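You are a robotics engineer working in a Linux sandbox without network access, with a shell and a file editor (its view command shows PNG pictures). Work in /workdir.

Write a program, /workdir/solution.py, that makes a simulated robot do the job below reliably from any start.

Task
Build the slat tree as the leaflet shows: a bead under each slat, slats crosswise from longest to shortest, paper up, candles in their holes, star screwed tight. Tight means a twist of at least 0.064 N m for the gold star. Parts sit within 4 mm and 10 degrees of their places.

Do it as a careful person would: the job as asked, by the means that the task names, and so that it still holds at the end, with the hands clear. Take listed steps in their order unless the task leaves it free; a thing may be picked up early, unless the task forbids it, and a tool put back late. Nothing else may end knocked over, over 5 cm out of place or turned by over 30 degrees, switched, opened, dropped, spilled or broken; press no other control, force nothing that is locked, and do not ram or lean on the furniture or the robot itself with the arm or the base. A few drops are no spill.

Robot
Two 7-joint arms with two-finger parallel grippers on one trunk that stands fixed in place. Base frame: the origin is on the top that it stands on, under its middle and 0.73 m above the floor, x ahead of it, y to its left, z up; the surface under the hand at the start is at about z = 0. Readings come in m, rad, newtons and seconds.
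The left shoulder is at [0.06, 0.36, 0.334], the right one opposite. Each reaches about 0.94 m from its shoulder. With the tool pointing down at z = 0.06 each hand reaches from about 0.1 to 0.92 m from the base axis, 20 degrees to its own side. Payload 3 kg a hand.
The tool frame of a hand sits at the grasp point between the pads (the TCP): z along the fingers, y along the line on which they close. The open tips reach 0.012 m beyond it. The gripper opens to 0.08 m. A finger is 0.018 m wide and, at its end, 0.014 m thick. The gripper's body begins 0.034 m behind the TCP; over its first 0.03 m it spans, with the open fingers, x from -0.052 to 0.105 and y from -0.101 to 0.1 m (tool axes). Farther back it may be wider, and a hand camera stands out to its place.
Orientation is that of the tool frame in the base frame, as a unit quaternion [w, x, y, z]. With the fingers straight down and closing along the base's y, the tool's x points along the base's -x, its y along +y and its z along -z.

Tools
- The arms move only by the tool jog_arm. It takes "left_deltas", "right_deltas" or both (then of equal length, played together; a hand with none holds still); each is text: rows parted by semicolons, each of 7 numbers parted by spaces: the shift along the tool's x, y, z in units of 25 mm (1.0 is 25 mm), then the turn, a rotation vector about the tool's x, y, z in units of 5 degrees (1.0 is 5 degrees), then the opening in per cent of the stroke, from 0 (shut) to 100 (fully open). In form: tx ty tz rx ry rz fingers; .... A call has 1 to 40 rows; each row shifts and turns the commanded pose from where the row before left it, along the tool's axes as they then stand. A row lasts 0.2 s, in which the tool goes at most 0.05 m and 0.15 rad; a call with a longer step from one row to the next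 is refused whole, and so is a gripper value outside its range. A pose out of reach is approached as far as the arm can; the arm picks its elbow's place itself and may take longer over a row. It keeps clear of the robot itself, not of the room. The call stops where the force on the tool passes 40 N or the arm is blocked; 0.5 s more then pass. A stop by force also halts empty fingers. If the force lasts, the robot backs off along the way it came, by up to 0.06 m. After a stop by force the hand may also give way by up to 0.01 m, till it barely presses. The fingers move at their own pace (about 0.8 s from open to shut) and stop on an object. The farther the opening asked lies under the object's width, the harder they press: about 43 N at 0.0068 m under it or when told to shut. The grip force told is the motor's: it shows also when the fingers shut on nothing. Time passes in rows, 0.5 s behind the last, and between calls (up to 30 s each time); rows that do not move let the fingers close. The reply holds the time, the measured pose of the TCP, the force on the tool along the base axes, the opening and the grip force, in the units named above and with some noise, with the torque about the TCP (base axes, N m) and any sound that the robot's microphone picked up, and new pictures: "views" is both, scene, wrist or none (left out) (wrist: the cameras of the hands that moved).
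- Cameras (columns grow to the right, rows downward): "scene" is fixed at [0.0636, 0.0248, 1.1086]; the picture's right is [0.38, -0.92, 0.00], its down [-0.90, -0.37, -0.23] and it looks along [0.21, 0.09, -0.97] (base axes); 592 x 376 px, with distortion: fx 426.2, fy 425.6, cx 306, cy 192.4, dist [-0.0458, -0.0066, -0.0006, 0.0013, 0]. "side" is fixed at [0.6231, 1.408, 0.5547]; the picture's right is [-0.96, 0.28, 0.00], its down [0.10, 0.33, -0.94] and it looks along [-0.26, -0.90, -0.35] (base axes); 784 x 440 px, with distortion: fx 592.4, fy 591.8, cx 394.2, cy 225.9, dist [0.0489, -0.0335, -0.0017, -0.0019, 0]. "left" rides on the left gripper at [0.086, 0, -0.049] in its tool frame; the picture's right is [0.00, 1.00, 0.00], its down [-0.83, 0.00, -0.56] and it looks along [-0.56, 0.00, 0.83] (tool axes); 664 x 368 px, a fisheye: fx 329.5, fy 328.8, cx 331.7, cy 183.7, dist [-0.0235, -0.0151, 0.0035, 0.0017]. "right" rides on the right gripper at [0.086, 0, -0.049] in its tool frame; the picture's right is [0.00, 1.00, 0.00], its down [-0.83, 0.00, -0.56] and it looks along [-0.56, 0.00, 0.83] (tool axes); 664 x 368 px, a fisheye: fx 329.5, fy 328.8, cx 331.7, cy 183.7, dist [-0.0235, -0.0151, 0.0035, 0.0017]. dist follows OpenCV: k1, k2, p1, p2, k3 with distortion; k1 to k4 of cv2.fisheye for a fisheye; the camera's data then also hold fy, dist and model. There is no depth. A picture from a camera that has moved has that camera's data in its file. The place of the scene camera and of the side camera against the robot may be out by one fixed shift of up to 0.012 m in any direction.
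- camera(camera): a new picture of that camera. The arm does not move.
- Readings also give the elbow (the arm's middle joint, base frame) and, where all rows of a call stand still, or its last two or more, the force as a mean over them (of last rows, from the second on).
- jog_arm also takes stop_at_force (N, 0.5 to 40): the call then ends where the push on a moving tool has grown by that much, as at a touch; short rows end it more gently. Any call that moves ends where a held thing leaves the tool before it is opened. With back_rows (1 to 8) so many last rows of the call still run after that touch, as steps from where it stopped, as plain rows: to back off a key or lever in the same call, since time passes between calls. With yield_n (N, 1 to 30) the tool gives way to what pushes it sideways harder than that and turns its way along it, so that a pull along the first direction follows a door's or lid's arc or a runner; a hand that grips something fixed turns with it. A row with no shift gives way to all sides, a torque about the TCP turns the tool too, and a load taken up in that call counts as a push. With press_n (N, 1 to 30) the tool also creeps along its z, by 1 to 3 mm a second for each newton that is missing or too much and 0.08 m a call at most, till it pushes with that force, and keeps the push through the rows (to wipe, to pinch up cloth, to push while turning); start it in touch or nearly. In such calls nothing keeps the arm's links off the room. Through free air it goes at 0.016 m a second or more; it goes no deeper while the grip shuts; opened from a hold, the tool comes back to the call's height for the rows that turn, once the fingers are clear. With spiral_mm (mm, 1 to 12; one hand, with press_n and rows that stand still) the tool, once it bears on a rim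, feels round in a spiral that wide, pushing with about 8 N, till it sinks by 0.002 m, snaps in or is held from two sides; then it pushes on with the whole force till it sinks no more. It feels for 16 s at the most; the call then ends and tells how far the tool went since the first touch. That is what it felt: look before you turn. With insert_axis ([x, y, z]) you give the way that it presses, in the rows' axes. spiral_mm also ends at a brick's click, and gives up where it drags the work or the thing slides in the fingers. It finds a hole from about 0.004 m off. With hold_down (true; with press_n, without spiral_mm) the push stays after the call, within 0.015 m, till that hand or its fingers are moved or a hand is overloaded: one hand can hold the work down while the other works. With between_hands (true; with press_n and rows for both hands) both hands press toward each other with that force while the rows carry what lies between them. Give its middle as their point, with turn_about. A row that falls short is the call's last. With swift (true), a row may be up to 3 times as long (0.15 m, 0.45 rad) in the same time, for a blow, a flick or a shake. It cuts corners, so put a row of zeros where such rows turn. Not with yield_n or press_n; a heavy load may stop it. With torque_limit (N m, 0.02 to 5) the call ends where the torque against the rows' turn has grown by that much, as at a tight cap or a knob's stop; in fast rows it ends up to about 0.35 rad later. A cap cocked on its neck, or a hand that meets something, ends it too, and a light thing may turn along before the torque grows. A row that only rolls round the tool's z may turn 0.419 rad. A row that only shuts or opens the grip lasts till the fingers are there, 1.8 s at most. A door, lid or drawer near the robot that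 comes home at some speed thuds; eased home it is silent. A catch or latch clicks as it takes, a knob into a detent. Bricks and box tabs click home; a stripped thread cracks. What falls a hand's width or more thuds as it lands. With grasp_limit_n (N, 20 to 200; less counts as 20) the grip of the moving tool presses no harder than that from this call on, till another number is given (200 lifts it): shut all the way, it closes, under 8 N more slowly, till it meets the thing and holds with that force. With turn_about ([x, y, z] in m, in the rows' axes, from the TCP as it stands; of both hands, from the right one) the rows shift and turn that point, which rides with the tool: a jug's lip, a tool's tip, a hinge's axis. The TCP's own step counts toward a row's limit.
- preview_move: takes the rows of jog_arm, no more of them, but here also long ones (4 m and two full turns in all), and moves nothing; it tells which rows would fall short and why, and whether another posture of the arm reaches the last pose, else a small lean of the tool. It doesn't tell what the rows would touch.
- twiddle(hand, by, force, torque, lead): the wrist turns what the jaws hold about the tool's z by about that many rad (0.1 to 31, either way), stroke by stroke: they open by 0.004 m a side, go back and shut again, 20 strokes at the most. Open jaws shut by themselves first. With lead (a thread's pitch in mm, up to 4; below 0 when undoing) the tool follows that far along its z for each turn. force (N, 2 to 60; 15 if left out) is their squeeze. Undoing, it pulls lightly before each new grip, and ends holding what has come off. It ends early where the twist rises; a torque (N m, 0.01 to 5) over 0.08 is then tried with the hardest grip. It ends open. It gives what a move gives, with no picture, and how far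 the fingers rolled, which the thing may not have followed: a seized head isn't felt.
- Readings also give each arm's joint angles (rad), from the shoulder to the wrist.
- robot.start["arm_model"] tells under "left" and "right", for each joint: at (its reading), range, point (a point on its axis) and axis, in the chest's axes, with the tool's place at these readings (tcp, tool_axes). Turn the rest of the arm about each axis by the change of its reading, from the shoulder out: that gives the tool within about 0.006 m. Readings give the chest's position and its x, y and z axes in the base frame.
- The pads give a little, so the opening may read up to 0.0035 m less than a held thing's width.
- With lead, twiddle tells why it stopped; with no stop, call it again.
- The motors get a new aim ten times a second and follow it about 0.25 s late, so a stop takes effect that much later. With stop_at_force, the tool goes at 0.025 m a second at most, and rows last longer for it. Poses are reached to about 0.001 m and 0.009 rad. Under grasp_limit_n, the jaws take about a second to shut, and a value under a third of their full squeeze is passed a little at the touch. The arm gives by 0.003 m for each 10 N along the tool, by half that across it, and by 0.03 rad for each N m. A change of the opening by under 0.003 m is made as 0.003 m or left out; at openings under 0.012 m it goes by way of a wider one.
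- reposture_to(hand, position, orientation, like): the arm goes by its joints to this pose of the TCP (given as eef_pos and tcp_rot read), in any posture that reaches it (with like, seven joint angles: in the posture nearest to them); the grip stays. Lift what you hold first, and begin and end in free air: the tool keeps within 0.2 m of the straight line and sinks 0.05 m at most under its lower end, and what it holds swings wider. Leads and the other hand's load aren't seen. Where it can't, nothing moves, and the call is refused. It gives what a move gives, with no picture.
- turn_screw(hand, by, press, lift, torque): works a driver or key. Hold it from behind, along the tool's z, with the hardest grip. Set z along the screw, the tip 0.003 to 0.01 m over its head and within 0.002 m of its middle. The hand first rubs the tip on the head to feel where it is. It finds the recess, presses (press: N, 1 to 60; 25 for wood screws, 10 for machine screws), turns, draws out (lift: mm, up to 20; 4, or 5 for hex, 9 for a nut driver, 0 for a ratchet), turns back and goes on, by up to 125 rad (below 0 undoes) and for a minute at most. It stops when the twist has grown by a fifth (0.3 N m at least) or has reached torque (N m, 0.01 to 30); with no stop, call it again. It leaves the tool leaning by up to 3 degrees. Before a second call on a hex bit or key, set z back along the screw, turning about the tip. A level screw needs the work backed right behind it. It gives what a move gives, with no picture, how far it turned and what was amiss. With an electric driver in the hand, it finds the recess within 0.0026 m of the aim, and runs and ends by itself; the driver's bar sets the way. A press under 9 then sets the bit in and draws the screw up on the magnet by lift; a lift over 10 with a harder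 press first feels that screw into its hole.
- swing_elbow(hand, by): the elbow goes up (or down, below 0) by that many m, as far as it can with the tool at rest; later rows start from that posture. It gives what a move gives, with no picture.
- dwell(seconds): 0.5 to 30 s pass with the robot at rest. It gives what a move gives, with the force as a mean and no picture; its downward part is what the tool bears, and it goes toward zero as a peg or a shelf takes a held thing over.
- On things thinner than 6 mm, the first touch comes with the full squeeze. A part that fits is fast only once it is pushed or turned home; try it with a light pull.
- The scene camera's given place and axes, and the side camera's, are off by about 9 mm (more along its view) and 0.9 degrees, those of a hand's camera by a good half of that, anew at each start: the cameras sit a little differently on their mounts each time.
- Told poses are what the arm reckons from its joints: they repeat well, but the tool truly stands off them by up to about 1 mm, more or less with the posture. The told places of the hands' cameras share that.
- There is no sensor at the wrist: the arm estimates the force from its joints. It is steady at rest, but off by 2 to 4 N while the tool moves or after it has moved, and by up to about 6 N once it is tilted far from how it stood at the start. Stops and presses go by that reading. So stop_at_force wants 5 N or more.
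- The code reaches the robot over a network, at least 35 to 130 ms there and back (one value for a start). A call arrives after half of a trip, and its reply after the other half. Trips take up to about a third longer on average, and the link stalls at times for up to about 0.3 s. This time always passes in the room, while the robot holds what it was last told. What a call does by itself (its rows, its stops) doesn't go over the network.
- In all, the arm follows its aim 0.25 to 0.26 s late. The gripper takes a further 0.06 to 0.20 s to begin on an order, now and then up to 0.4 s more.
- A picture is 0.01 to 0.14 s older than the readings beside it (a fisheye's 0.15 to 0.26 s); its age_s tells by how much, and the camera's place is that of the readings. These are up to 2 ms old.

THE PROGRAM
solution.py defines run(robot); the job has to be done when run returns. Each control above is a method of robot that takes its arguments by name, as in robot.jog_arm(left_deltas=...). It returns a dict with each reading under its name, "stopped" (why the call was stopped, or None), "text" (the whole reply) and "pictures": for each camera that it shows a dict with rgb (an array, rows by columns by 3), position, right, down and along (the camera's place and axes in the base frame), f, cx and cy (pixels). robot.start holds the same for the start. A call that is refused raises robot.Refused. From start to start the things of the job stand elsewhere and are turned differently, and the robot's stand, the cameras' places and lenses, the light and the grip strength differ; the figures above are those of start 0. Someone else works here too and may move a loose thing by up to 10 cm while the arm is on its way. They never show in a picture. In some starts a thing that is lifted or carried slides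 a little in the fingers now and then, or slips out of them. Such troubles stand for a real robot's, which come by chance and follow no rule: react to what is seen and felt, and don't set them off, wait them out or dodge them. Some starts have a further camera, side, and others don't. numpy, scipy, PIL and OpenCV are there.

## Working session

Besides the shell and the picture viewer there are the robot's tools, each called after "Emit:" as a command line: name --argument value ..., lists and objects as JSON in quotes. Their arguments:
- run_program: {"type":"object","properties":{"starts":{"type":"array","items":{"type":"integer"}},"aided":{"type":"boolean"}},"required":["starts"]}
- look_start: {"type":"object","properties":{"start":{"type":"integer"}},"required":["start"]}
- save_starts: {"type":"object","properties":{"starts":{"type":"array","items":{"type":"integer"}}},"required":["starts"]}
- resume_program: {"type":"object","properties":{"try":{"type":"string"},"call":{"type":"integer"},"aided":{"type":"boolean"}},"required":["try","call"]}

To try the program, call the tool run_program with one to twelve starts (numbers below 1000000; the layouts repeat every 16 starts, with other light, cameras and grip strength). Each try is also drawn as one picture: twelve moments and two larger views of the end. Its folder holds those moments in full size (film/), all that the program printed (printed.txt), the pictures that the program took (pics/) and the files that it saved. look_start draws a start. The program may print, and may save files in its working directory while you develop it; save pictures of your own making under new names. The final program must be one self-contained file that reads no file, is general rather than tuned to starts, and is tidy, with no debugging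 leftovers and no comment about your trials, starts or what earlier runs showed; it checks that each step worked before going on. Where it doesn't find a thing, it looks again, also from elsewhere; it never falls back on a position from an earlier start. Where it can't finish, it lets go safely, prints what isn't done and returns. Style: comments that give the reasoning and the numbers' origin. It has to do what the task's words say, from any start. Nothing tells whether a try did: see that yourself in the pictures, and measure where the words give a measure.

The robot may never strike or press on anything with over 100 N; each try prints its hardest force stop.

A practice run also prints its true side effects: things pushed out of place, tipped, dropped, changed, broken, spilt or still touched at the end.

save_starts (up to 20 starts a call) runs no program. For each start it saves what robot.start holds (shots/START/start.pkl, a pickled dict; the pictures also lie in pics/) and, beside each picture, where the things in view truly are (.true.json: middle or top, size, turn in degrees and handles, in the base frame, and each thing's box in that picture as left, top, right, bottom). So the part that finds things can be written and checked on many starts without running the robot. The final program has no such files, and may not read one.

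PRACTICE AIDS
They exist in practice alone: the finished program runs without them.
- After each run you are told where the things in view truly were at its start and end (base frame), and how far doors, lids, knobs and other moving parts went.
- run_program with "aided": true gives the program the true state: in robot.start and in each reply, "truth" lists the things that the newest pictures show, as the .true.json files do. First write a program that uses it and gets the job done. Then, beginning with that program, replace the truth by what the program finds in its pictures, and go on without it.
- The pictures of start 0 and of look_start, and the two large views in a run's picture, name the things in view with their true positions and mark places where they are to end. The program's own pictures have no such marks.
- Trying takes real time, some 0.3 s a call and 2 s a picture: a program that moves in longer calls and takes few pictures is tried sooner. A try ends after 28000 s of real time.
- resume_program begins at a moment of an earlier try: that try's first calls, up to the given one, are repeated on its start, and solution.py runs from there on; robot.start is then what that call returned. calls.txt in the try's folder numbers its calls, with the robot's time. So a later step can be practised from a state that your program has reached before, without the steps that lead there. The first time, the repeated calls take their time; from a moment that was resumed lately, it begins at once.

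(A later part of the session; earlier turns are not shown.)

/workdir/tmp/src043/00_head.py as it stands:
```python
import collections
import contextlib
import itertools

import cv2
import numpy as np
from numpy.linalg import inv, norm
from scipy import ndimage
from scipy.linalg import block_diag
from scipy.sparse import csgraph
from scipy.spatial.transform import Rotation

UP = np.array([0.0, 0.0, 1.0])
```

```bash
cd /workdir && cat src/00_head.py src/10_geometry.py src/20_things.py
```

```text
import collections
import contextlib
import copy
import itertools

import cv2
import numpy as np
from numpy.linalg import inv, norm
from scipy import ndimage
from scipy.linalg import block_diag
from scipy.sparse import csgraph
from scipy.spatial.transform import Rotation

UP = np.array([0.0, 0.0, 1.0])


# ---------------------------------------------------------------------------------------------
# Poses (4 x 4, or stacks of them) and solids
# ---------------------------------------------------------------------------------------------

def unit(v):
    v = np.asarray(v, float)
    return v / (np.linalg.norm(v, axis=-1, keepdims=True) + 1e-12)


def pose(position=(0, 0, 0), rotation=np.eye(3)):
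    T = np.eye(4)
    T[:3, :3], T[:3, 3] = rotation, position
    return T


def shift(x=0.0, y=0.0, z=0.0):
    return pose((x, y, z))


def turn(axis, degrees):
    """Rotation about "x", "y" or "z"."""
    return pose(rotation=Rotation.from_euler(axis, degrees, degrees=True).as_matrix())


def twist(v):
    """Pose from a shift and a rotation vector."""
    return pose(v[:3], Rotation.from_rotvec(v[3:6]).as_matrix())


def rotvec(R):
    return Rotation.from_matrix(R[..., :3, :3]).as_rotvec()


def carry(T, points):
    return np.asarray(points) @ T[:3, :3].T + T[:3, 3]


def blend(A, B, share):
    """The pose that lies `share` of the way from A to B."""
    step = Rotation.from_rotvec(share * rotvec(A[:3, :3].T @ B[:3, :3])).as_matrix()
    return pose(A[:3, 3] + share * (B[:3, 3] - A[:3, 3]), A[:3, :3] @ step)


def apart(A, B):
    """Distance (m) and angle (degrees) between two poses."""
    return norm(A[:3, 3] - B[:3, 3]), np.degrees(norm(rotvec(A[:3, :3].T @ B[:3, :3])))


def heading(T):
    """Direction of a pose's x axis about the vertical, in degrees."""
    return np.degrees(np.arctan2(T[1, 0], T[0, 0]))


def angle(a, b):
    return np.degrees(np.arccos(np.clip(unit(a) @ unit(b), -1, 1)))


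def wrap(degrees, period=360):
    return (degrees + period / 2) % period - period / 2


def pointing(position, axis):
    """A pose whose z is `axis`, reached from upright by the shortest turn."""
    across = np.cross(UP, axis)
    across = unit(across) if norm(across) > 1e-9 else np.array([1.0, 0, 0])
    return twist(np.r_[position, across * np.radians(angle(UP, axis))])


def block(x, y, z, T=np.eye(4)):
    """A solid is a list of boxes (pose, half sizes). This one spans the ranges x, y and z of T."""
    low, high = np.array([x, y, z], float).T
    return [(T @ pose((low + high) / 2), (high - low) / 2)]


def drum(radius, z, T=np.eye(4), boxes=4):
    """A cylinder, as the polygon that some crossed boxes make."""
    side = radius * np.tan(np.pi / (2 * boxes))
    return [block((-radius, radius), (-side, side), z, T @ turn("z", 180 * i / boxes))[0] for i in range(boxes)]


def moved(T, solid):
    return [(T @ frame, half) for frame, half in solid]


def grown(solid, by):
    return [(frame, half + by) for frame, half in solid]


def stacked(solid):
    return np.array([box[0] for box in solid]), np.array([box[1] for box in solid])


def ball_gaps(centres, radii, solid):
    """Least distance from a solid of each set of balls; centres is (sets, balls, 3)."""
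    poses, halves = stacked(solid)
    local = np.einsum("nsmi,mij->nsmj", centres[:, :, None] - poses[:, :3, 3], poses[:, :3, :3], optimize=True)
    return (norm(np.maximum(np.abs(local) - halves, 0), axis=-1) - radii[:, None]).min(axis=(1, 2))


def solid_gaps(poses, body, solid, far=0.04):
    """Least distance (at most `far`) from a solid of `body` at each pose, by separating axes."""
    gaps = np.full(len(poses), far)
    if not (solid and body and len(poses)):
        return gaps
    (own, own_half), (other, other_half) = stacked(body), stacked(solid)
    own = poses[:, None] @ own
    offset = np.einsum("nbmi,mij->nbmj", own[:, :, None, :3, 3] - other[:, :3, 3], other[:, :3, :3], optimize=True)
    rough = norm(np.maximum(np.abs(offset) - other_half, 0), axis=-1) - norm(own_half, axis=1)[:, None]
    n, b, m = np.nonzero(rough < far)
    if len(n):
        A, B = own[n, b, :3, :3].transpose(0, 2, 1), other[m, :3, :3].transpose(0, 2, 1)
        crossed = np.cross(A[:, :, None], B[:, None]).reshape(-1, 9, 3)
        axes = unit(np.concatenate([A, B, crossed + 1e-9], axis=1))
        spans = [(np.abs(axes @ M.transpose(0, 2, 1)) * half[:, None]).sum(-1)
                 for M, half in ((A, own_half[b]), (B, other_half[m]))]
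        between = np.abs((axes * (own[n, b, :3, 3] - other[m, :3, 3])[:, None]).sum(-1))
        np.minimum.at(gaps, n, (between - spans[0] - spans[1]).max(axis=1))
    return gaps


def hidden(eye, points, solid):
    """Which points lie behind (or in) a solid, seen from `eye`."""
    if not solid or not len(points):
        return np.zeros(len(points), bool)
    poses, halves = stacked(solid)
    start = np.einsum("mi,mij->mj", eye - poses[:, :3, 3], poses[:, :3, :3])[:, :, None]
    way = poses[:, :3, :3].transpose(0, 2, 1) @ (points - eye).T + 1e-12
    a, b = (-halves[:, :, None] - start) / way, (halves[:, :, None] - start) / way
    enters, leaves = np.minimum(a, b).max(1), np.maximum(a, b).min(1)
    return ((enters < leaves) & (enters < 1) & (leaves > 0)).any(axis=0)


# ---------------------------------------------------------------------------------------------
# The things: sizes (measured in the hand cameras' pictures), solids and ways to grip them
# ---------------------------------------------------------------------------------------------

BOARD = 0.009  # height of the work board above the table
SLAT_LENGTHS = (0.23, 0.2, 0.17, 0.14, 0.11, 0.08)
HOLE = 0.01  # depth of a candle's hole
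TIP = 0.012  # the finger tips reach this far beyond the TCP
ROUND = np.array([turn("z", yaw) for yaw in range(0, 360, 15)])


def downward(yaw=0.0, lean=0.0):
    """Fingers down. At yaw 0 the camera is on the robot's side; a lean above 0 raises the camera."""
    return turn("z", yaw) @ turn("y", 180 + lean)


def pinch(point, yaw, lean, depth, across=0.0):
    """The tool pose that has `point` between the pads, `depth` from the tips, `across` toward the camera."""
    return pose(point) @ downward(yaw, lean) @ shift(-across, 0, depth - TIP)


# What shows of a thing is a list of outlines. "solid": the silhouette of the points' convex hull;
# "face" and "hole": a loop with the colour inside or outside it, which shows where it runs anticlockwise.
Outline = collections.namedtuple("Outline", "kind colour points")
Grasp = collections.namedtuple("Grasp", "cost tool width")  # the tool's pose is in the thing's frame


def rings(*profile, x=0.0, count=24):
    """Circles about z, one for each (radius, height)."""
    around = np.arange(count) * 2 * np.pi / count
    return np.concatenate([np.c_[x + r * np.cos(around), r * np.sin(around), np.full(count, z)] for r, z in profile])


def frames(*profile):
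    """Rectangles about z, one for each (half length, half width, height)."""
    return np.array([(a * x, b * y, z) for x, y, z in profile for a, b in ((1, 1), (-1, 1), (-1, -1), (1, -1))])


class Thing:
    name, colour = "", ""
    solid, outlines = [], []  # for keeping clear of it, and for seeing it
    sure = 0.75  # the share of its outlines that must show; the thing itself shows 0.1 to 0.2 more, look-alikes that much less
    rests, yaws = [np.eye(4)], range(0, 180, 5)  # the ways it can lie on a flat top, and the turns to search
    steady = 2  # so many of those ways will do for laying it down
    cant = 1.5  # degrees by which it may sit askew between the pads
    glimpse = 0.5  # so much of its outline has to show; long things never fit in a close picture
    flat = 5  # degrees within which it is taken to lie flat
    twins = np.array([np.eye(4), turn("z", 180)])  # the turns that leave it as it was
    handles = []  # the grasps by which the wrist turns it on the rod
    rolls = ()  # degrees by which the hand may be rolled as it shuts on it; the pads then square it

    def __init__(self, T=None):
        self.pose = T

    def at(self, T):
        """A stand-in that lies at this pose."""
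        other = copy.copy(self)
        other.pose = T
        return other

    def body(self):
        return moved(self.pose, self.solid)

    @property
    def place(self):
        return self.pose[:3, 3]

    def points(self):
        return np.concatenate([outline.points for outline in self.outlines])

    def serves(self, grasp):
        """Whether it can be put in its place from this grasp, with that place in the camera's view."""
        return angle(grasp[:3, 2], -UP) < 42

    def tops(self, ahead):
        """Points on its top by which a finger can drag it ahead without its rolling or swerving."""
        return []

    def nearest(self, seat):
        """The seat, turned as the thing now is."""
        return min(seat @ self.twins, key=lambda twin: apart(twin, self.pose)[1])


class Bead(Thing):
    """A barrel about z, with its origin in the middle."""
    name, colour, cant = "bead", "red", 8
    rests, yaws = [shift(z=0.0075), shift(z=0.015) @ turn("x", 90)], range(0, 180, 30)
    twins = ROUND
    solid = drum(0.015, (-0.0075, 0.0075))
    outlines = [Outline("solid", "red", rings(*((0.015 - 0.0026 * abs(h) ** 3.5, 0.0075 * h) for h in np.linspace(-1, 1, 7)))),
                *(Outline("hole", "red", rings((0.0091, 0.0075 * side))[::side]) for side in (1, -1))]

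    def grasps(self):
        """On a leaning finger the bead sits toward the low corner."""
        leans = (0, 8, -8, 15, -15, 22, -22, 26, -26, 30, -30, 38, 45, -50)
        for yaw, lean, depth in itertools.product(np.arange(0, 360, 7.5), leans, (0.006, 0.0045, 0.003)):
            across = 0.002 if lean == 0 else -0.004 * lean / 45
            cost = abs(lean) / 15 + (0.006 - depth) * 400 + 3 * (yaw % 15 > 0)
            yield Grasp(cost, pinch((0, 0, 0), yaw, lean, depth, across), 0.03)

    def tops(self, ahead):
        return self.place + rings((0.005, 0.0075), count=8) if abs(self.pose[2, 2]) > 0.99 else []


class Slat(Thing):
    """Its length along x, the paper toward z, the origin in the middle."""
    colour, glimpse = "green", 0.15
    rests = [shift(z=0.006), shift(z=0.015) @ turn("x", 90)]
    rolls = (6, -6)  # lifts one end of the palm over the candles in their rack
    handles = [Grasp(0, pinch((0, 0, 0), yaw, 0, 0.003), 0.03) for yaw in (0, 180)]

    def __init__(self, length, T=None):
        super().__init__(T)
        self.length = length
        self.name = f"{length * 1000:.0f} mm slat"
        self.solid = block((-length / 2, length / 2), (-0.015, 0.015), (-0.006, 0.006))
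        self.sockets = [(side * (length / 2 - 0.013), 0, 0.006 - HOLE) for side in (-1, 1) if length > 0.15]  # the holes' bottoms
        # The holes are snug: a candle first tips the slat by 8 degrees, till that binds on the rod, and only then goes in.
        self.give = np.radians(8) * (length / 2 - 0.013) - 0.001
        self.outlines = [Outline("solid", "green", frames((length / 2, 0.015, -0.006), (length / 2, 0.015, 0.006))),
                         Outline("hole", "green", frames((0.0064, 0.0064, 0.006))),
                         *(Outline("hole", "green", rings((0.00595, 0.006), x=x, count=16)) for x, _, _ in self.sockets)]

    def grasps(self):
        """Best near the middle, with the square hole a little toward the camera, where it shows."""
        end, places = self.length / 2 - 0.009, np.arange(-0.097, 0.1, 0.015)
        places, leans = [*places[np.abs(places) < end - 0.005], end, -end], (0, 15, -15, 23, 30, 40)
        for side, lean, ahead, room in itertools.product((1, -1), leans, places, (0.0015, 0.0048)):
            sin, cos = np.sin(np.radians(abs(lean))), np.cos(np.radians(lean))
            depth = (0.006 - room - 0.009 * sin) / cos
            cost = abs(lean) / 15 + abs(ahead - 0.008) * (40 if ahead > 0 else 55) + (room - 0.0015) * 300
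            yield Grasp(cost, pinch((side * ahead, 0, 0), 90 - 90 * side, lean, depth), 0.03)

    def tops(self, ahead):
        along = ahead @ self.pose[:3, 0]
        return [carry(self.pose, (np.sign(along) * share * self.length, 0, 0.006)) for share in (0.3, 0) if abs(along) > 0.8]


class Candle(Thing):
    """Stands along z on its origin."""
    name, colour, sure, flat = "candle", "wax", 0.62, 12
    rests, yaws = [shift(z=0.0055) @ turn("y", 90), shift(z=0.0005)], range(0, 360, 15)
    steady = 1  # it only stands in the rack
    twins = ROUND
    solid = drum(0.0055, (0, 0.037), boxes=2) + drum(0.002, (0.037, 0.049), boxes=2)
    outlines = [Outline("solid", "wax", rings((0.0039, 0), (0.0055, 0.0016), (0.0055, 0.0371))),
                Outline("solid", "gold", rings((0.0012, 0.0371), (0.0027, 0.042), (0.0003, 0.0493), count=12))]

    def grasps(self):
        """With the camera low the hand leans out of the tree, and sees the candle's foot."""
        for yaw, lean in itertools.product(range(0, 360, 15), (-22, -14, -30, -10)):
            yield Grasp(abs(lean + 22) / 10, pinch((0, 0, 0.031), yaw, lean, 0.007), 0.011)
        # One that lies is taken by its lower end, which leaves room for the other hand.
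        for twin, yaw, lean in itertools.product(self.twins, (-90, 90), (0, 15, -15, 30, -30, 45)):
            tool = pinch((0, 0, 0), yaw, lean, 0.004 - abs(lean) * 0.00006, -np.clip(lean / 6000, -0.005, 0.005))
            yield Grasp(3 + 2 * (yaw > 0) + abs(lean) / 8, twin @ shift(z=0.007) @ turn("x", -90) @ tool, 0.011)


class Star(Thing):
    """From the hub's underside along z to the top point; the plate's faces look along y."""
    name, colour, sure, flat = "star", "gold", 0.72, 0
    rests, yaws = [shift(z=0.012) @ turn("x", 97), np.eye(4)], range(0, 360, 8)
    handles = [Grasp(0, pinch((0, 0, 0.039), yaw, 0, 0.007), 0.01) for yaw in (0, 180)]
    solid = drum(0.011, (0, 0.012)) + block((-0.027, 0.027), (-0.0042, 0.0042), (0.011, 0.062))
    ray = np.array([(x, y, z) for x, z in ((0, -0.004), (0.0075, 0.0103), (0, 0.0276), (-0.0075, 0.0103))
                    for y in (-0.0042, 0.0042)])
    outlines = [Outline("solid", "gold", points) for points in
                [rings((0.0109, 0), (0.0109, 0.012)), rings((0.005, 0.012), (0.004, 0.022), count=8),
                 *map(carry, (shift(z=0.0341) @ turn("y", 72 * i) for i in range(5)), [ray] * 5)]]

    def grasps(self):
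        """Only from the top, by the plate's faces, can the wrist screw it on.

        Lying, it is taken by the hub, with hand and camera out of the way of the hand that takes over.
        The dearer grips, such as from end to end, only do for laying it down elsewhere.
        """
        faces = [turn("z", yaw) @ turn("x", -90) for yaw in (0, 180)]
        for face, side, inward, depth in itertools.product(faces, (-1, 1), (0, 10, -10, -20, -30), (0.009, 0.007, 0.005)):
            tool = shift(z=0.0005 - 0.0002 * max(inward, 0)) @ face @ pinch((0, 0, 0), 90 * side, -side * inward, depth)
            yield Grasp(abs(inward) / 10 + (0.009 - depth) * 300 + 12 * (side > 0 or inward > 0), tool, 0.022)
        yield from self.handles
        for face, yaw, lean, depth in itertools.product(faces, (0, 180), (0, 15, -15, 30), (0.007, 0.005, 0.003)):
            tool = shift(z=0.0308) @ face @ pinch((0, 0, 0), yaw, lean, depth)
            yield Grasp(12 + abs(lean) / 10 + (0.007 - depth) * 300, tool, 0.0615)


class Foot(Thing):
    """The foot with its square rod; the origin is on the board."""
    name, colour, sure, yaws = "foot", "white", 0.7, [0]
    radius, top, shoulder, stud = 0.058, 0.036, 0.201, 0.209
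    solid = drum(radius, (0, top)) + block((-0.006, 0.006), (-0.006, 0.006), (top, stud))
    outlines = [Outline("face", "white", rings((radius - 0.0003, top - 0.0007), count=64)),
                Outline("solid", "wood", frames((0.006, 0.006, top), (0.006, 0.006, 0.197), (0.0042, 0.0042, shoulder))),
                Outline("solid", "white", rings((0.003, shoulder), (0.003, stud), count=12))]


class Rack(Thing):
    """The candles' rack, along x; the origin is on the board."""
    name, colour, sure = "rack", "wood", 0.45
    solid = block((-0.126, 0.126), (-0.015, 0.015), (0, 0.012))
    outlines = [Outline("solid", "wood", frames((0.126, 0.015, 0), (0.126, 0.015, 0.012)))]
    sockets = 0.042 * (np.arange(6) - 2.5)


class Leaflet(Thing):
    """The origin is the middle of its lower edge. Board, walls and bin stand fixed around it."""
    name, colour = "leaflet", "white"
    sheet = shift(z=0.0035) @ turn("y", 29.6)
    solid = (block((-0.001, 0.008), (-0.213, 0.213), (0, 0.302), sheet)
             + block((0.004, 0.06), (-0.213, 0.213), (0, 0.2), sheet))
    outlines = [Outline("face", "white", carry(sheet @ shift(z=0.151) @ turn("y", -90), frames((0.151, 0.2107, 0))))]
    board = (-0.345, 0.205), (-0.44, 0.44)
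    ground = block(*board, (-0.05, 0)) + block((-0.8, 0.2), (-0.8, 1), (-0.1, -BOARD))
    # Triangulated from the hand cameras: back wall, right wall, bin, the wall shelf over it, the shelf's
    # slanting brackets, and the dresser with lamp and peg rail behind the right arm.
    room = (block((0.2, 0.4), (-1, 1.2), (-0.1, 1.2)) + block((-1.2, 0.4), (-1, -0.8), (-0.1, 1.2))
            + block((-0.05, 0.2), (0.46, 0.8), (0, 0.15)) + block((-0.37, 0.2), (0.39, 1.2), (0.78, 0.9))
            + block((-0.55, 0), (0.49, 1.1), (-0.02, 0.2), shift(0.2, 0, 0.53) @ turn("y", 30.5))
            + block((-1.4, -0.74), (-0.8, -0.33), (-0.1, 0.66)))
```

```bash
cd /workdir && cat src/30_vision.py src/40_arm.py
```

```text
# ---------------------------------------------------------------------------------------------
# Pictures, and fitting the things' outlines to the edges in them
# ---------------------------------------------------------------------------------------------

# The materials' R, G and B as multiples of the work board's, measured in the hand cameras' pictures.
COLOURS = {"green": (0.43, 0.84, 0.68), "red": (1.03, 0.4, 0.47), "gold": (1.06, 0.98, 0.52),
           "wood": (1.2, 1.06, 0.88), "white": (1.59, 1.67, 1.88), "wax": (1.59, 1.67, 1.88)}
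Camera = collections.namedtuple("Camera", "correction tint")  # from its told pose to the true one; how it shows the board


class View:
    """One picture of a hand camera. `mount` is its told pose; `blockers` is what of the robot may hide things."""

    def __init__(self, picture, camera, blockers):
        axes = np.array([picture["right"], picture["down"], picture["along"]]).T
        self.mount = pose(picture["position"], Rotation.from_matrix(axes).as_matrix())
        self.camera, self.blockers = camera, blockers
        self.focal, self.centre = np.array([picture["f"], picture["fy"]]), np.array([picture["cx"], picture["cy"]])
        self.lens = np.r_[picture["dist"][::-1], 1]
        self.size = np.array(picture["rgb"].shape[1::-1])
        self.image = cv2.GaussianBlur(np.float32(picture["rgb"] / np.median(picture["rgb"][::4, ::4, 1])), (0, 0), 0.6)

    @property
    def pose(self):
        return self.mount @ self.camera.correction

    def read(self, pixels):
        """The colours at these pixels, with the board at about (1, 1, 1)."""
        flat = np.float32(pixels).reshape(-1, pixels.shape[-2], 2)
        colours = cv2.remap(self.image, flat, None, cv2.INTER_LINEAR, borderMode=cv2.BORDER_REPLICATE)
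        return colours.reshape(*pixels.shape[:-1], 3) / self.camera.tint

    def project(self, points):
        T = self.pose
        local = (points - T[:3, 3]) @ T[:3, :3]
        out = norm(local[..., :2], axis=-1, keepdims=True) + 1e-12
        theta = np.minimum(np.arctan2(out, local[..., 2:]), 1.4)
        return self.centre + self.focal * local[..., :2] / out * theta * np.polyval(self.lens, theta ** 2)

    def shows(self, pixels):
        """Inside the picture and inside the fisheye's circle, which ends at about one focal length."""
        inside = ((pixels > 2) & (pixels < self.size - 3)).all(-1)
        return inside & (norm((pixels - self.centre) / self.focal, axis=-1) < 0.97)


def contrasts(outline):
    """Two sets of weights on R, G and B whose sums fall where the outline's material ends; a third tells its hue.

    On white that is plain brightness; wax in the shade is no brighter than wood, but bluer. Else the first sum is 0
    on the material in any shade and below 0 on the board, so that a dark side face makes no edge against the top.
    The depth of the colour tells it from the black fingers, and under a sheen. A hole may be dark or show bare wood.
    """
    colour, nothing = unit(COLOURS[outline.colour]), np.zeros(3)
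    shaded, depth = unit(colour * colour.sum() - 1), unit(colour - 0.95 * colour.mean())
    plain = {"wax": (-0.4, -1, 2), "white": colour / 1.5, "wood": shaded}
    if outline.colour in plain:
        return np.array([plain[outline.colour], nothing, nothing])
    white = unit(COLOURS["white"])
    hue = colour - (colour @ white) * white
    return np.array([(depth, colour / 2), (shaded, depth)][outline.kind != "hole"] + (hue / (hue @ hue),))


Marks = collections.namedtuple("Marks", "points pixels normals slopes weights kinds total")


def marks(thing, view, others):
    """Points on the thing's outlines that should show as edges, with their normals (away from the material)."""
    eye = view.pose[:3, 3]
    parts, cones = [], []
    for outline in thing.outlines:
        loop = carry(thing.pose, outline.points)
        if outline.kind == "solid":
            local = (loop - eye) @ pointing(eye, unit(loop - eye).mean(0))[:3, :3]
            loop = loop[cv2.convexHull(np.float32(local[:, :2] / np.abs(local[:, 2:]))[:, None], returnPoints=False)[:, 0]]
        sides = np.roll(loop, -1, axis=0) - loop
        facing = outline.kind == "solid" or unit(np.cross(sides[0], sides[1])) @ unit(eye - loop.mean(0)) > 0.2
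        outward = unit(np.cross(loop - eye, sides))
        outward *= -np.sign(outward @ (loop.mean(0) - eye))[:, None]
        # One mark for every 3 px, but fewer on long sides, so that a slat's short ends count too.
        rays, distances = unit(loop - eye), norm(loop - eye, axis=1)
        arcs = 2 * np.arcsin(norm(rays - np.roll(rays, -1, axis=0), axis=1) / 2) + 1e-9
        counts = np.cumsum(np.r_[0, np.minimum(arcs * view.focal[0] / 3, np.maximum(arcs * view.focal[0] / 12, 20))])
        index, shares = np.divmod(np.interp(np.arange(0.5, counts[-1] * facing), counts, np.arange(len(counts))), 1)
        index = index.astype(int)
        before, after = distances[index] * np.sin(shares * arcs[index]), np.roll(distances, -1)[index] * np.sin((1 - shares) * arcs[index])
        shares = before / (before + after)  # even steps in the picture, by the law of sines
        hole = outline.kind == "hole"
        parts.append((loop[index] + shares[:, None] * sides[index], sides[index], outward[index] * (-1 if hole else 1),
                      np.tile(contrasts(outline), (len(index), 1, 1)), np.full(len(index), "hole" if hole else outline.colour)))
        if not hole:
            cones.append((outward, norm(loop.mean(0) - eye), outline.colour))
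    points, sides, outward, weights, kinds = (np.concatenate(column) for column in zip(*parts))

    # An edge doesn't show where something hides it, or where its own colour lies beside it.
    beside = points + outward * norm(points - eye, axis=1, keepdims=True) * 2 / view.focal[0] - eye
    keep = np.ones(len(points), bool)
    for planes, distance, colour in cones:
        covered = ((beside @ planes.T).max(axis=1) < 0) & (kinds != "hole")
        keep &= ~(covered & ((kinds == colour) | (norm(points - eye, axis=1) > distance)))
    total = keep.sum()
    pixels = view.project(points)
    keep &= view.shows(pixels)
    others = [other for other in others if other is not thing]
    alike = [box for other in others if other.colour == thing.colour != "white" for box in other.body()]
    keep[keep] = ~hidden(eye, eye + 3 * beside[keep], alike)
    nearer = points + 0.003 * unit(eye - points)
    keep[keep] = ~hidden(eye, nearer[keep], view.blockers + [box for other in others for box in other.body()])

    points, pixels = points[keep], pixels[keep]
    slopes = (view.project(points[:, None] + 1e-5 * np.eye(3)) - pixels[:, None]) / 1e-5
    normals = unit(np.einsum("nij,ni->nj", slopes, sides[keep])[:, ::-1] * [1, -1])
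    slopes = np.einsum("nij,nj->ni", slopes, normals)
    signs = np.sign((slopes * outward[keep]).sum(axis=1, keepdims=True))
    return Marks(points, pixels, normals * signs, slopes * signs, weights[keep], kinds[keep], total)


def edges(found, view, reach):
    """For each mark, how many px along its normal the material ends (nan if not within `reach`)."""
    if not len(found.points):
        return np.zeros(0)
    blur = max(0.8, reach / 5)
    steps = np.arange(-int(2 * reach + 6 * blur + 4), int(2 * reach + 6 * blur + 4) + 1) / 2
    normals = found.normals[:, None]
    lines = found.pixels[:, None] + steps[:, None] * normals
    colours = np.mean([view.read(lines + along * normals[..., ::-1] * [1, -1]) for along in (-1, 0, 1)], axis=0)
    profiles = found.weights @ colours.transpose(0, 2, 1)
    profiles[:, 2] /= norm(colours, axis=-1) + 0.1  # the hue: 1 on the material, 0 on white
    inner, outer = (np.roll(profiles, side * int(2 * blur + 3), axis=-1) for side in (1, -1))
    # The slopes, scaled to the height of a step that the lens has blurred by about 1 px. Noise is about 0.02.
    drops = -ndimage.gaussian_filter1d(profiles[:, :2], 2 * blur, order=1, mode="nearest") * 5 * np.hypot(blur, 1.1)
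    peaks = (drops > np.roll(drops, 1, axis=-1)) & (drops >= np.roll(drops, -1, axis=-1)) & (drops > 0.07)
    peaks[:, 0] &= inner[:, 0] > 0.55 * outer[:, 0]
    peaks[:, 1] &= (outer[:, 2] < 0.7 * inner[:, 2]) | (found.kinds == "hole")[:, None]
    peaks &= (((inner[:, 2] > 0.15) | (inner[:, 2] == 0)) & (np.abs(steps) <= reach) & view.shows(lines))[:, None]
    merits = peaks * np.sqrt(np.abs(drops)) * np.exp(-0.7 * (steps / reach) ** 2)
    which, best = np.divmod(merits.reshape(len(lines), -1).argmax(axis=1), len(steps))
    a, b, c = (drops[np.arange(len(best)), which, np.clip(best + i, 0, len(steps) - 1)] for i in (-1, 0, 1))
    return np.where(peaks.any(axis=(1, 2)), steps[best] + 0.25 * (a - c) / (a - 2 * b + c - 1e-9), np.nan)


def leeway(sideways, height, tilt, yaw, T=np.eye(4)):
    """How far a pose may be off along and about T's x, y and z: standard deviations in mm and degrees."""
    shifts, turns = np.r_[np.broadcast_to(sideways, 2), height] / 1000, np.radians(np.r_[np.broadcast_to(tilt, 2), yaw])
    return block_diag(T[:3, :3] * shifts, T[:3, :3] * turns)


STANDING = leeway(20, 0.1, 0.1, 30)
UPRIGHT = leeway(3, 2, 2, 10)
LEANING = leeway(20, 6, 25, 30)
Match = collections.namedtuple("Match", "share seen whole")


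def fit(groups, views, others=(), reach=10, mounts=()):
    """Moves groups (things, leeway) onto their edges, by robust Gauss-Newton over a narrowing search.

    A thing may be in several groups, and cameras are fitted too if `mounts` lists them as (camera, leeway).
    Edges may also lie about a third of a pixel in or out in each view, since blur lets the brighter side grow.
    """
    things = list({thing: None for group, _ in groups for thing in group})
    sigmas = block_diag(*(spread for _, spread in (*groups, *mounts)), 0.3 * np.eye(2 * len(views)))
    state, first_bias = np.zeros(len(sigmas)), 6 * (len(groups) + len(mounts))
    for span in (reach, reach, max(reach / 2, 3), max(reach / 4, 3), 2.5, 2):
        rows, misses = [], []
        for thing, (v, view) in itertools.product(things, enumerate(views)):
            found = marks(thing, view, others)
            offsets = edges(found, view, span)
            good = np.isfinite(offsets)
            points, slopes, T = found.points[good], found.slopes[good], view.pose
            row = np.zeros((len(points), len(sigmas)))
            for g, (group, _) in enumerate(groups):
                if thing in group:
                    row[:, 6 * g:6 * g + 6] = np.c_[slopes, np.cross(points - group[0].place, slopes)]
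            for c, (camera, _) in enumerate(mounts, len(groups)):
                if camera is view.camera:
                    row[:, 6 * c:6 * c + 6] = -np.c_[slopes @ T[:3, :3], np.cross(points - T[:3, 3], slopes) @ T[:3, :3]]
            bias = first_bias + 2 * v + (found.weights[good, 0].sum(axis=1) > 1)
            row[np.arange(len(points)), bias] = 1
            rows.append(row)
            misses.append(offsets[good] - state[bias])
        J, miss, step = np.concatenate(rows) @ sigmas, np.concatenate(misses), np.zeros(len(sigmas))
        for scale in (span, span / 2, span / 3, span / 3):
            weighted = J.T / (1 + ((miss - J @ step) / scale) ** 2) ** 2 / max(1, span / 5) ** 2
            step = np.linalg.solve(weighted @ J + np.eye(len(step)), weighted @ miss - np.linalg.solve(sigmas, state))
        step = sigmas @ step
        state += step
        for g, (group, _) in enumerate(groups):
            pivot = pose(group[0].place)
            for thing in group:
                thing.pose = pivot @ twist(step[6 * g:6 * g + 6]) @ inv(pivot) @ thing.pose
        for c, (camera, _) in enumerate(mounts, len(groups)):
            camera.correction[:] = camera.correction @ twist(step[6 * c:6 * c + 6])


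def match(things, views, others=()):
    """The share of the marks that have their edge within 1.2 px + 0.5 mm, and how many whole outlines' worth show.

    A thing's small features, a hole or a flame, tell it from tape and other look-alikes. So they count about
    as much as the rest, and `whole` tells whether they are in view.
    """
    hits, count, seen, whole = 0, 0, 0, True
    for thing in things:
        found = [marks(thing, view, others) for view in views]
        good = np.concatenate([np.abs(edges(some, view, 4)) < 1.2 + 0.0005 * norm(some.slopes, axis=1)
                               for some, view in zip(found, views)])
        _, kinds, counts = np.unique(np.concatenate([some.kinds for some in found]), return_inverse=True, return_counts=True)
        hits += len(good) * np.average(good, weights=1 / (counts[kinds] + 10)) if len(good) else 0
        count += len(good)
        seen += sum(len(some.points) / max(some.total, 1) for some in found) / len(things)
        whole &= (counts > 5).sum() == len({(outline.kind == "hole", outline.colour) for outline in thing.outlines})
    return Match(hits / (count + 2), seen, whole)


def sweep(thing, view, shifts):
    """The thing's pose after whichever of the shifts puts the most contrast across its outlines."""
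    found = marks(thing, view, ())
    pixels = view.project(found.points + shifts[:, None])
    inside, outside = ((view.read(pixels + side * found.normals) * found.weights[:, 0]).sum(axis=-1) for side in (-5, 5))
    return pose(shifts[np.argmax((np.clip(inside - outside, -0.5, 0.5) * view.shows(pixels)).sum(axis=1))]) @ thing.pose


class Plan:
    """A top view of the work area, made of several pictures, in which things are searched by their footprints."""
    cell = 0.0025

    def __init__(self, views, leaflet, colour, height, known):
        self.corner = np.r_[-0.05, leaflet.place[1] - 0.7]
        x, y = np.meshgrid(*(self.corner[i] + self.cell * np.arange(count) for i, count in enumerate((310, 540))))
        points = np.dstack([x, y, np.full_like(x, height)])

        def hue(rgb):  # brightness counts little, since shade changes it
            logs = np.log(np.asarray(rgb) + 0.1)
            return logs - 0.8 * logs.mean(axis=-1, keepdims=True) - 0.2 * np.log(1.1)

        wanted, total, count = hue(COLOURS[colour]), 0, 0
        for view in views:
            pixels, eye, coarse = view.project(points), view.pose[:3, 3], points[2::5, 2::5]
            behind = hidden(eye, coarse.reshape(-1, 3), view.blockers + known).reshape(coarse.shape[:2])
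            weight = view.shows(pixels) * ~behind.repeat(5, 0).repeat(5, 1) / ((points - eye) ** 2).sum(axis=-1)
            hues = hue(view.read(pixels))
            hues /= np.maximum(hues @ wanted / (wanted @ wanted), 1)[..., None]  # a deeper colour is as good
            total += weight * np.maximum(1 - norm(hues - wanted, axis=-1) / norm(wanted), 0)
            count += weight
        self.likeness = np.float32(total / (count + 0.1))

    def search(self, thing, rest, count):
        """The best few places for the thing, lying as in `rest`: its colour inside the footprint and none around."""
        best, yaws = np.zeros_like(self.likeness), np.zeros_like(self.likeness)
        shapes = [carry(rest, outline.points) for outline in thing.outlines if outline.colour == thing.colour]
        half = int(norm(np.concatenate(shapes)[:, :2], axis=1).max() / self.cell) + 5
        for yaw in thing.yaws:
            inside = np.zeros((2 * half + 1, 2 * half + 1), np.float32)
            for shape in shapes:
                corners = (carry(turn("z", yaw), shape)[:, :2] / self.cell + half) * 16
                cv2.fillConvexPoly(inside, cv2.convexHull(np.int32(corners)), 1, shift=4)
            around = cv2.dilate(inside, np.ones((7, 7))) - inside
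            score = cv2.filter2D(self.likeness, -1, inside / inside.sum() - around / around.sum(), borderType=cv2.BORDER_CONSTANT)
            yaws[score > best] = yaw
            best = np.maximum(best, score)
        for _ in range(count):
            row, column = np.unravel_index(np.argmax(best), best.shape)
            if best[row, column] > 0.06:
                yield shift(*self.corner + self.cell * np.array([column, row])) @ turn("z", yaws[row, column]) @ rest
            cv2.circle(best, (int(column), int(row)), 8, 0, -1)


# ---------------------------------------------------------------------------------------------
# The arms' kinematics and shape
# ---------------------------------------------------------------------------------------------

# The hand in its tool frame, from the data sheet and from pictures taken with the other hand:
# body, the box on its -x side, the camera's stalk and the camera on its +x side.
PALM = (block((-0.021, 0.021), (-0.101, 0.101), (-0.06, -0.034))
        + block((-0.032, 0.032), (-0.104, 0.102), (-0.13, -0.06))
        + block((-0.052, -0.02), (-0.017, 0.017), (-0.078, -0.041))
        + block((-0.04, 0.04), (-0.007, 0.007), (-0.007, 0.007), shift(0.06, 0, -0.072) @ turn("y", -24))
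        + block((-0.016, 0.016), (-0.017, 0.017), (-0.028, 0.002), shift(0.086, 0, -0.049) @ turn("y", -34)))
SWEEP = drum(0.11, (-0.13, -0.034))  # what it passes through while the wrist rolls


def fingers(gap):
    solid = []
    for side in (-1, 1):
        solid += block((-0.009, 0.009), sorted((side * gap / 2, side * (gap / 2 + 0.014))), (-0.008, TIP))
        solid += block((-0.011, 0.011), sorted((side * (gap / 2 + 0.004), side * (gap / 2 + 0.026))), (-0.034, -0.008))
    return solid


class Arm:
    """Joint axes from the robot's own model, with balls around the links."""

    def __init__(self, name, start):
        model = start["arm_model"][name]
        chest = pose(start["chest position"], np.array(start["chest axes"]).T)
        self.name = name
        self.zero = np.array(model["at"])
        self.low, self.high = np.array(model["range"]).T
        self.low[3] = 0.75  # the elbow is straight at 0.47; this keeps 7 mm of reach in hand
        self.points = carry(chest, model["point"])
        self.axes = unit(np.array(model["axis"]) @ chest[:3, :3].T)
        self.tool = chest @ pose(model["tcp"], Rotation.from_matrix(np.array(model["tool_axes"]).T).as_matrix())
        self.shoulder = self.points[1]
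        self.sense = np.sign(self.axes[0, 2])  # the left arm counts its rolling joints the other way

        # Link sizes as the scene camera shows them. The forearm passes the wrist on one side.
        p, a, z = self.points, self.axes, self.tool[:3, 2]
        upper, fore = unit(p[2] - p[1]), a[4] * np.sign(a[4] @ (p[4] - p[3]))
        balls = [(0, p[1] - d * UP, 0.058) for d in (0.1, 0.16)]
        balls += [(0, p[1] + d * a[1], 0.062) for d in (-0.07, 0, 0.07)]
        balls += [(0, p[1] - 0.075 * UP - 0.045 * self.sense * a[1], 0.058)]
        balls += [(1, p[1] + d * upper, 0.06) for d in (0.1, 0.17, 0.24, 0.3)]
        balls += [(3, p[3] + d * a[3], 0.06) for d in (-0.055, 0, 0.055)]
        balls += [(3, p[4] - d * fore, 0.06) for d in (0.33, 0.27, 0.21)]
        balls += [(4, p[4] - d * fore + 0.08 * self.sense * a[5], 0.04) for d in (0.15, 0.11, 0.06)]
        balls += [(4, p[4] + 0.07 * self.sense * a[5], 0.058), (5, p[4], 0.055)]
        balls += [(5, p[6] - d * z, 0.055) for d in (0.147, 0.087)] + [(6, p[6] - 0.032 * z, 0.05)]
        self.link, self.centres, self.radii = (np.array(column) for column in zip(*balls))
        at = pose(self.shoulder * [1, 1, 0])
        # Felt with a slat's end and a finger: from 40 to 150 mm up the column is wider than it looks.
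        self.stand = (drum(0.072, (0, 0.04), at) + drum(0.089, (0.038, 0.15), at @ shift(0.011), boxes=8)
                      + block((-0.15, 0.0), (-0.095, 0.095), (0, 0.02), at)
                      + block((-0.15, 0.0), (-0.07, 0.07), (0, 0.13), at))

    def links(self, q):
        """How each link has moved from where the model gives it: (postures, 7, 4, 4)."""
        steps = np.tile(np.eye(4), (len(q), 7, 1, 1))
        turns = ((q - self.zero)[:, :, None] * self.axes).reshape(-1, 3)
        steps[..., :3, :3] = Rotation.from_rotvec(turns).as_matrix().reshape(-1, 7, 3, 3)
        steps[..., :3, 3] = self.points - np.einsum("njab,jb->nja", steps[..., :3, :3], self.points)
        for j in range(1, 7):
            steps[:, j] = steps[:, j - 1] @ steps[:, j]
        return steps

    def tools(self, q):
        return self.links(q)[:, 6] @ self.tool

    def balls(self, q):
        links = self.links(q)[:, self.link]
        return np.einsum("nbij,bj->nbi", links[..., :3, :3], self.centres) + links[..., :3, 3]

    def strain(self, q):
        """A cost of postures, and its slope: near a joint's end, or with the elbow swung out."""
        over = np.maximum(0.35 - (self.high - q), 0) - np.maximum(0.35 - (q - self.low), 0)
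        swing = np.array([0, 0, 0.25, 0, 0.1, 0, 0])
        return (8 * over ** 2 + swing * q ** 2).sum(-1), 16 * over + 2 * swing * q

    def solve(self, q, goals, rounds=40, ease=0.0):
        """Damped least squares from the postures q. With `ease` the elbow also seeks less strain."""
        q = q.copy()
        for i in range(rounds + 1):
            links = self.links(q)
            tools = links[:, 6] @ self.tool
            miss = np.c_[goals[:, :3, 3] - tools[:, :3, 3],
                         0.3 * rotvec(goals[:, :3, :3] @ tools[:, :3, :3].transpose(0, 2, 1))]
            if i == rounds:
                return q, norm(miss, axis=1) < 0.001
            axes = np.einsum("njab,jb->nja", links[..., :3, :3], self.axes)
            points = np.einsum("njab,jb->nja", links[..., :3, :3], self.points) + links[..., :3, 3]
            J = np.concatenate([np.cross(axes, tools[:, None, :3, 3] - points), 0.3 * axes], axis=2)
            wish = -np.clip(ease * self.strain(q)[1], -0.15, 0.15) * (i < rounds - 6)
            rest = miss - np.einsum("nja,nj->na", J, wish)
            step = wish + (J @ np.linalg.solve(J.transpose(0, 2, 1) @ J + 1e-4 * np.eye(6), rest[..., None]))[..., 0]
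            step /= np.maximum(1, np.abs(step).max(axis=1, keepdims=True) / 0.4)
            q = np.clip(q + step, self.low + 0.02, self.high - 0.02)

    def postures(self, goals, swings=(0.0,)):
        """Elbow-up postures for each goal: (goals, tries, 7), and which of them reach it."""
        wrists = goals[:, :3, 3] - 0.2 * goals[:, :3, 2] - self.shoulder
        bearing = np.arctan2(wrists[:, 1], wrists[:, 0])
        yaw = np.arctan2(-goals[:, 0, 1], goals[:, 1, 1])
        roll = wrap(self.sense * (bearing - yaw) - (self.low[6] + self.high[6]) / 2, 2 * np.pi)
        seeds = np.tile([0, 0, 0, 2.3, 0, 0.85, 0], (len(goals), len(swings), 1)).astype(float)
        seeds[..., 0] = self.sense * bearing[:, None] - swings
        seeds[..., 2] = swings
        seeds[..., 6] = (roll + (self.low[6] + self.high[6]) / 2)[:, None]
        seeds = np.clip(seeds, self.low + 0.1, self.high - 0.1).reshape(-1, 7)
        q, reached = self.solve(seeds, np.repeat(goals, len(swings), axis=0), ease=0.15)
        return q.reshape(len(goals), -1, 7), reached.reshape(len(goals), -1)
```

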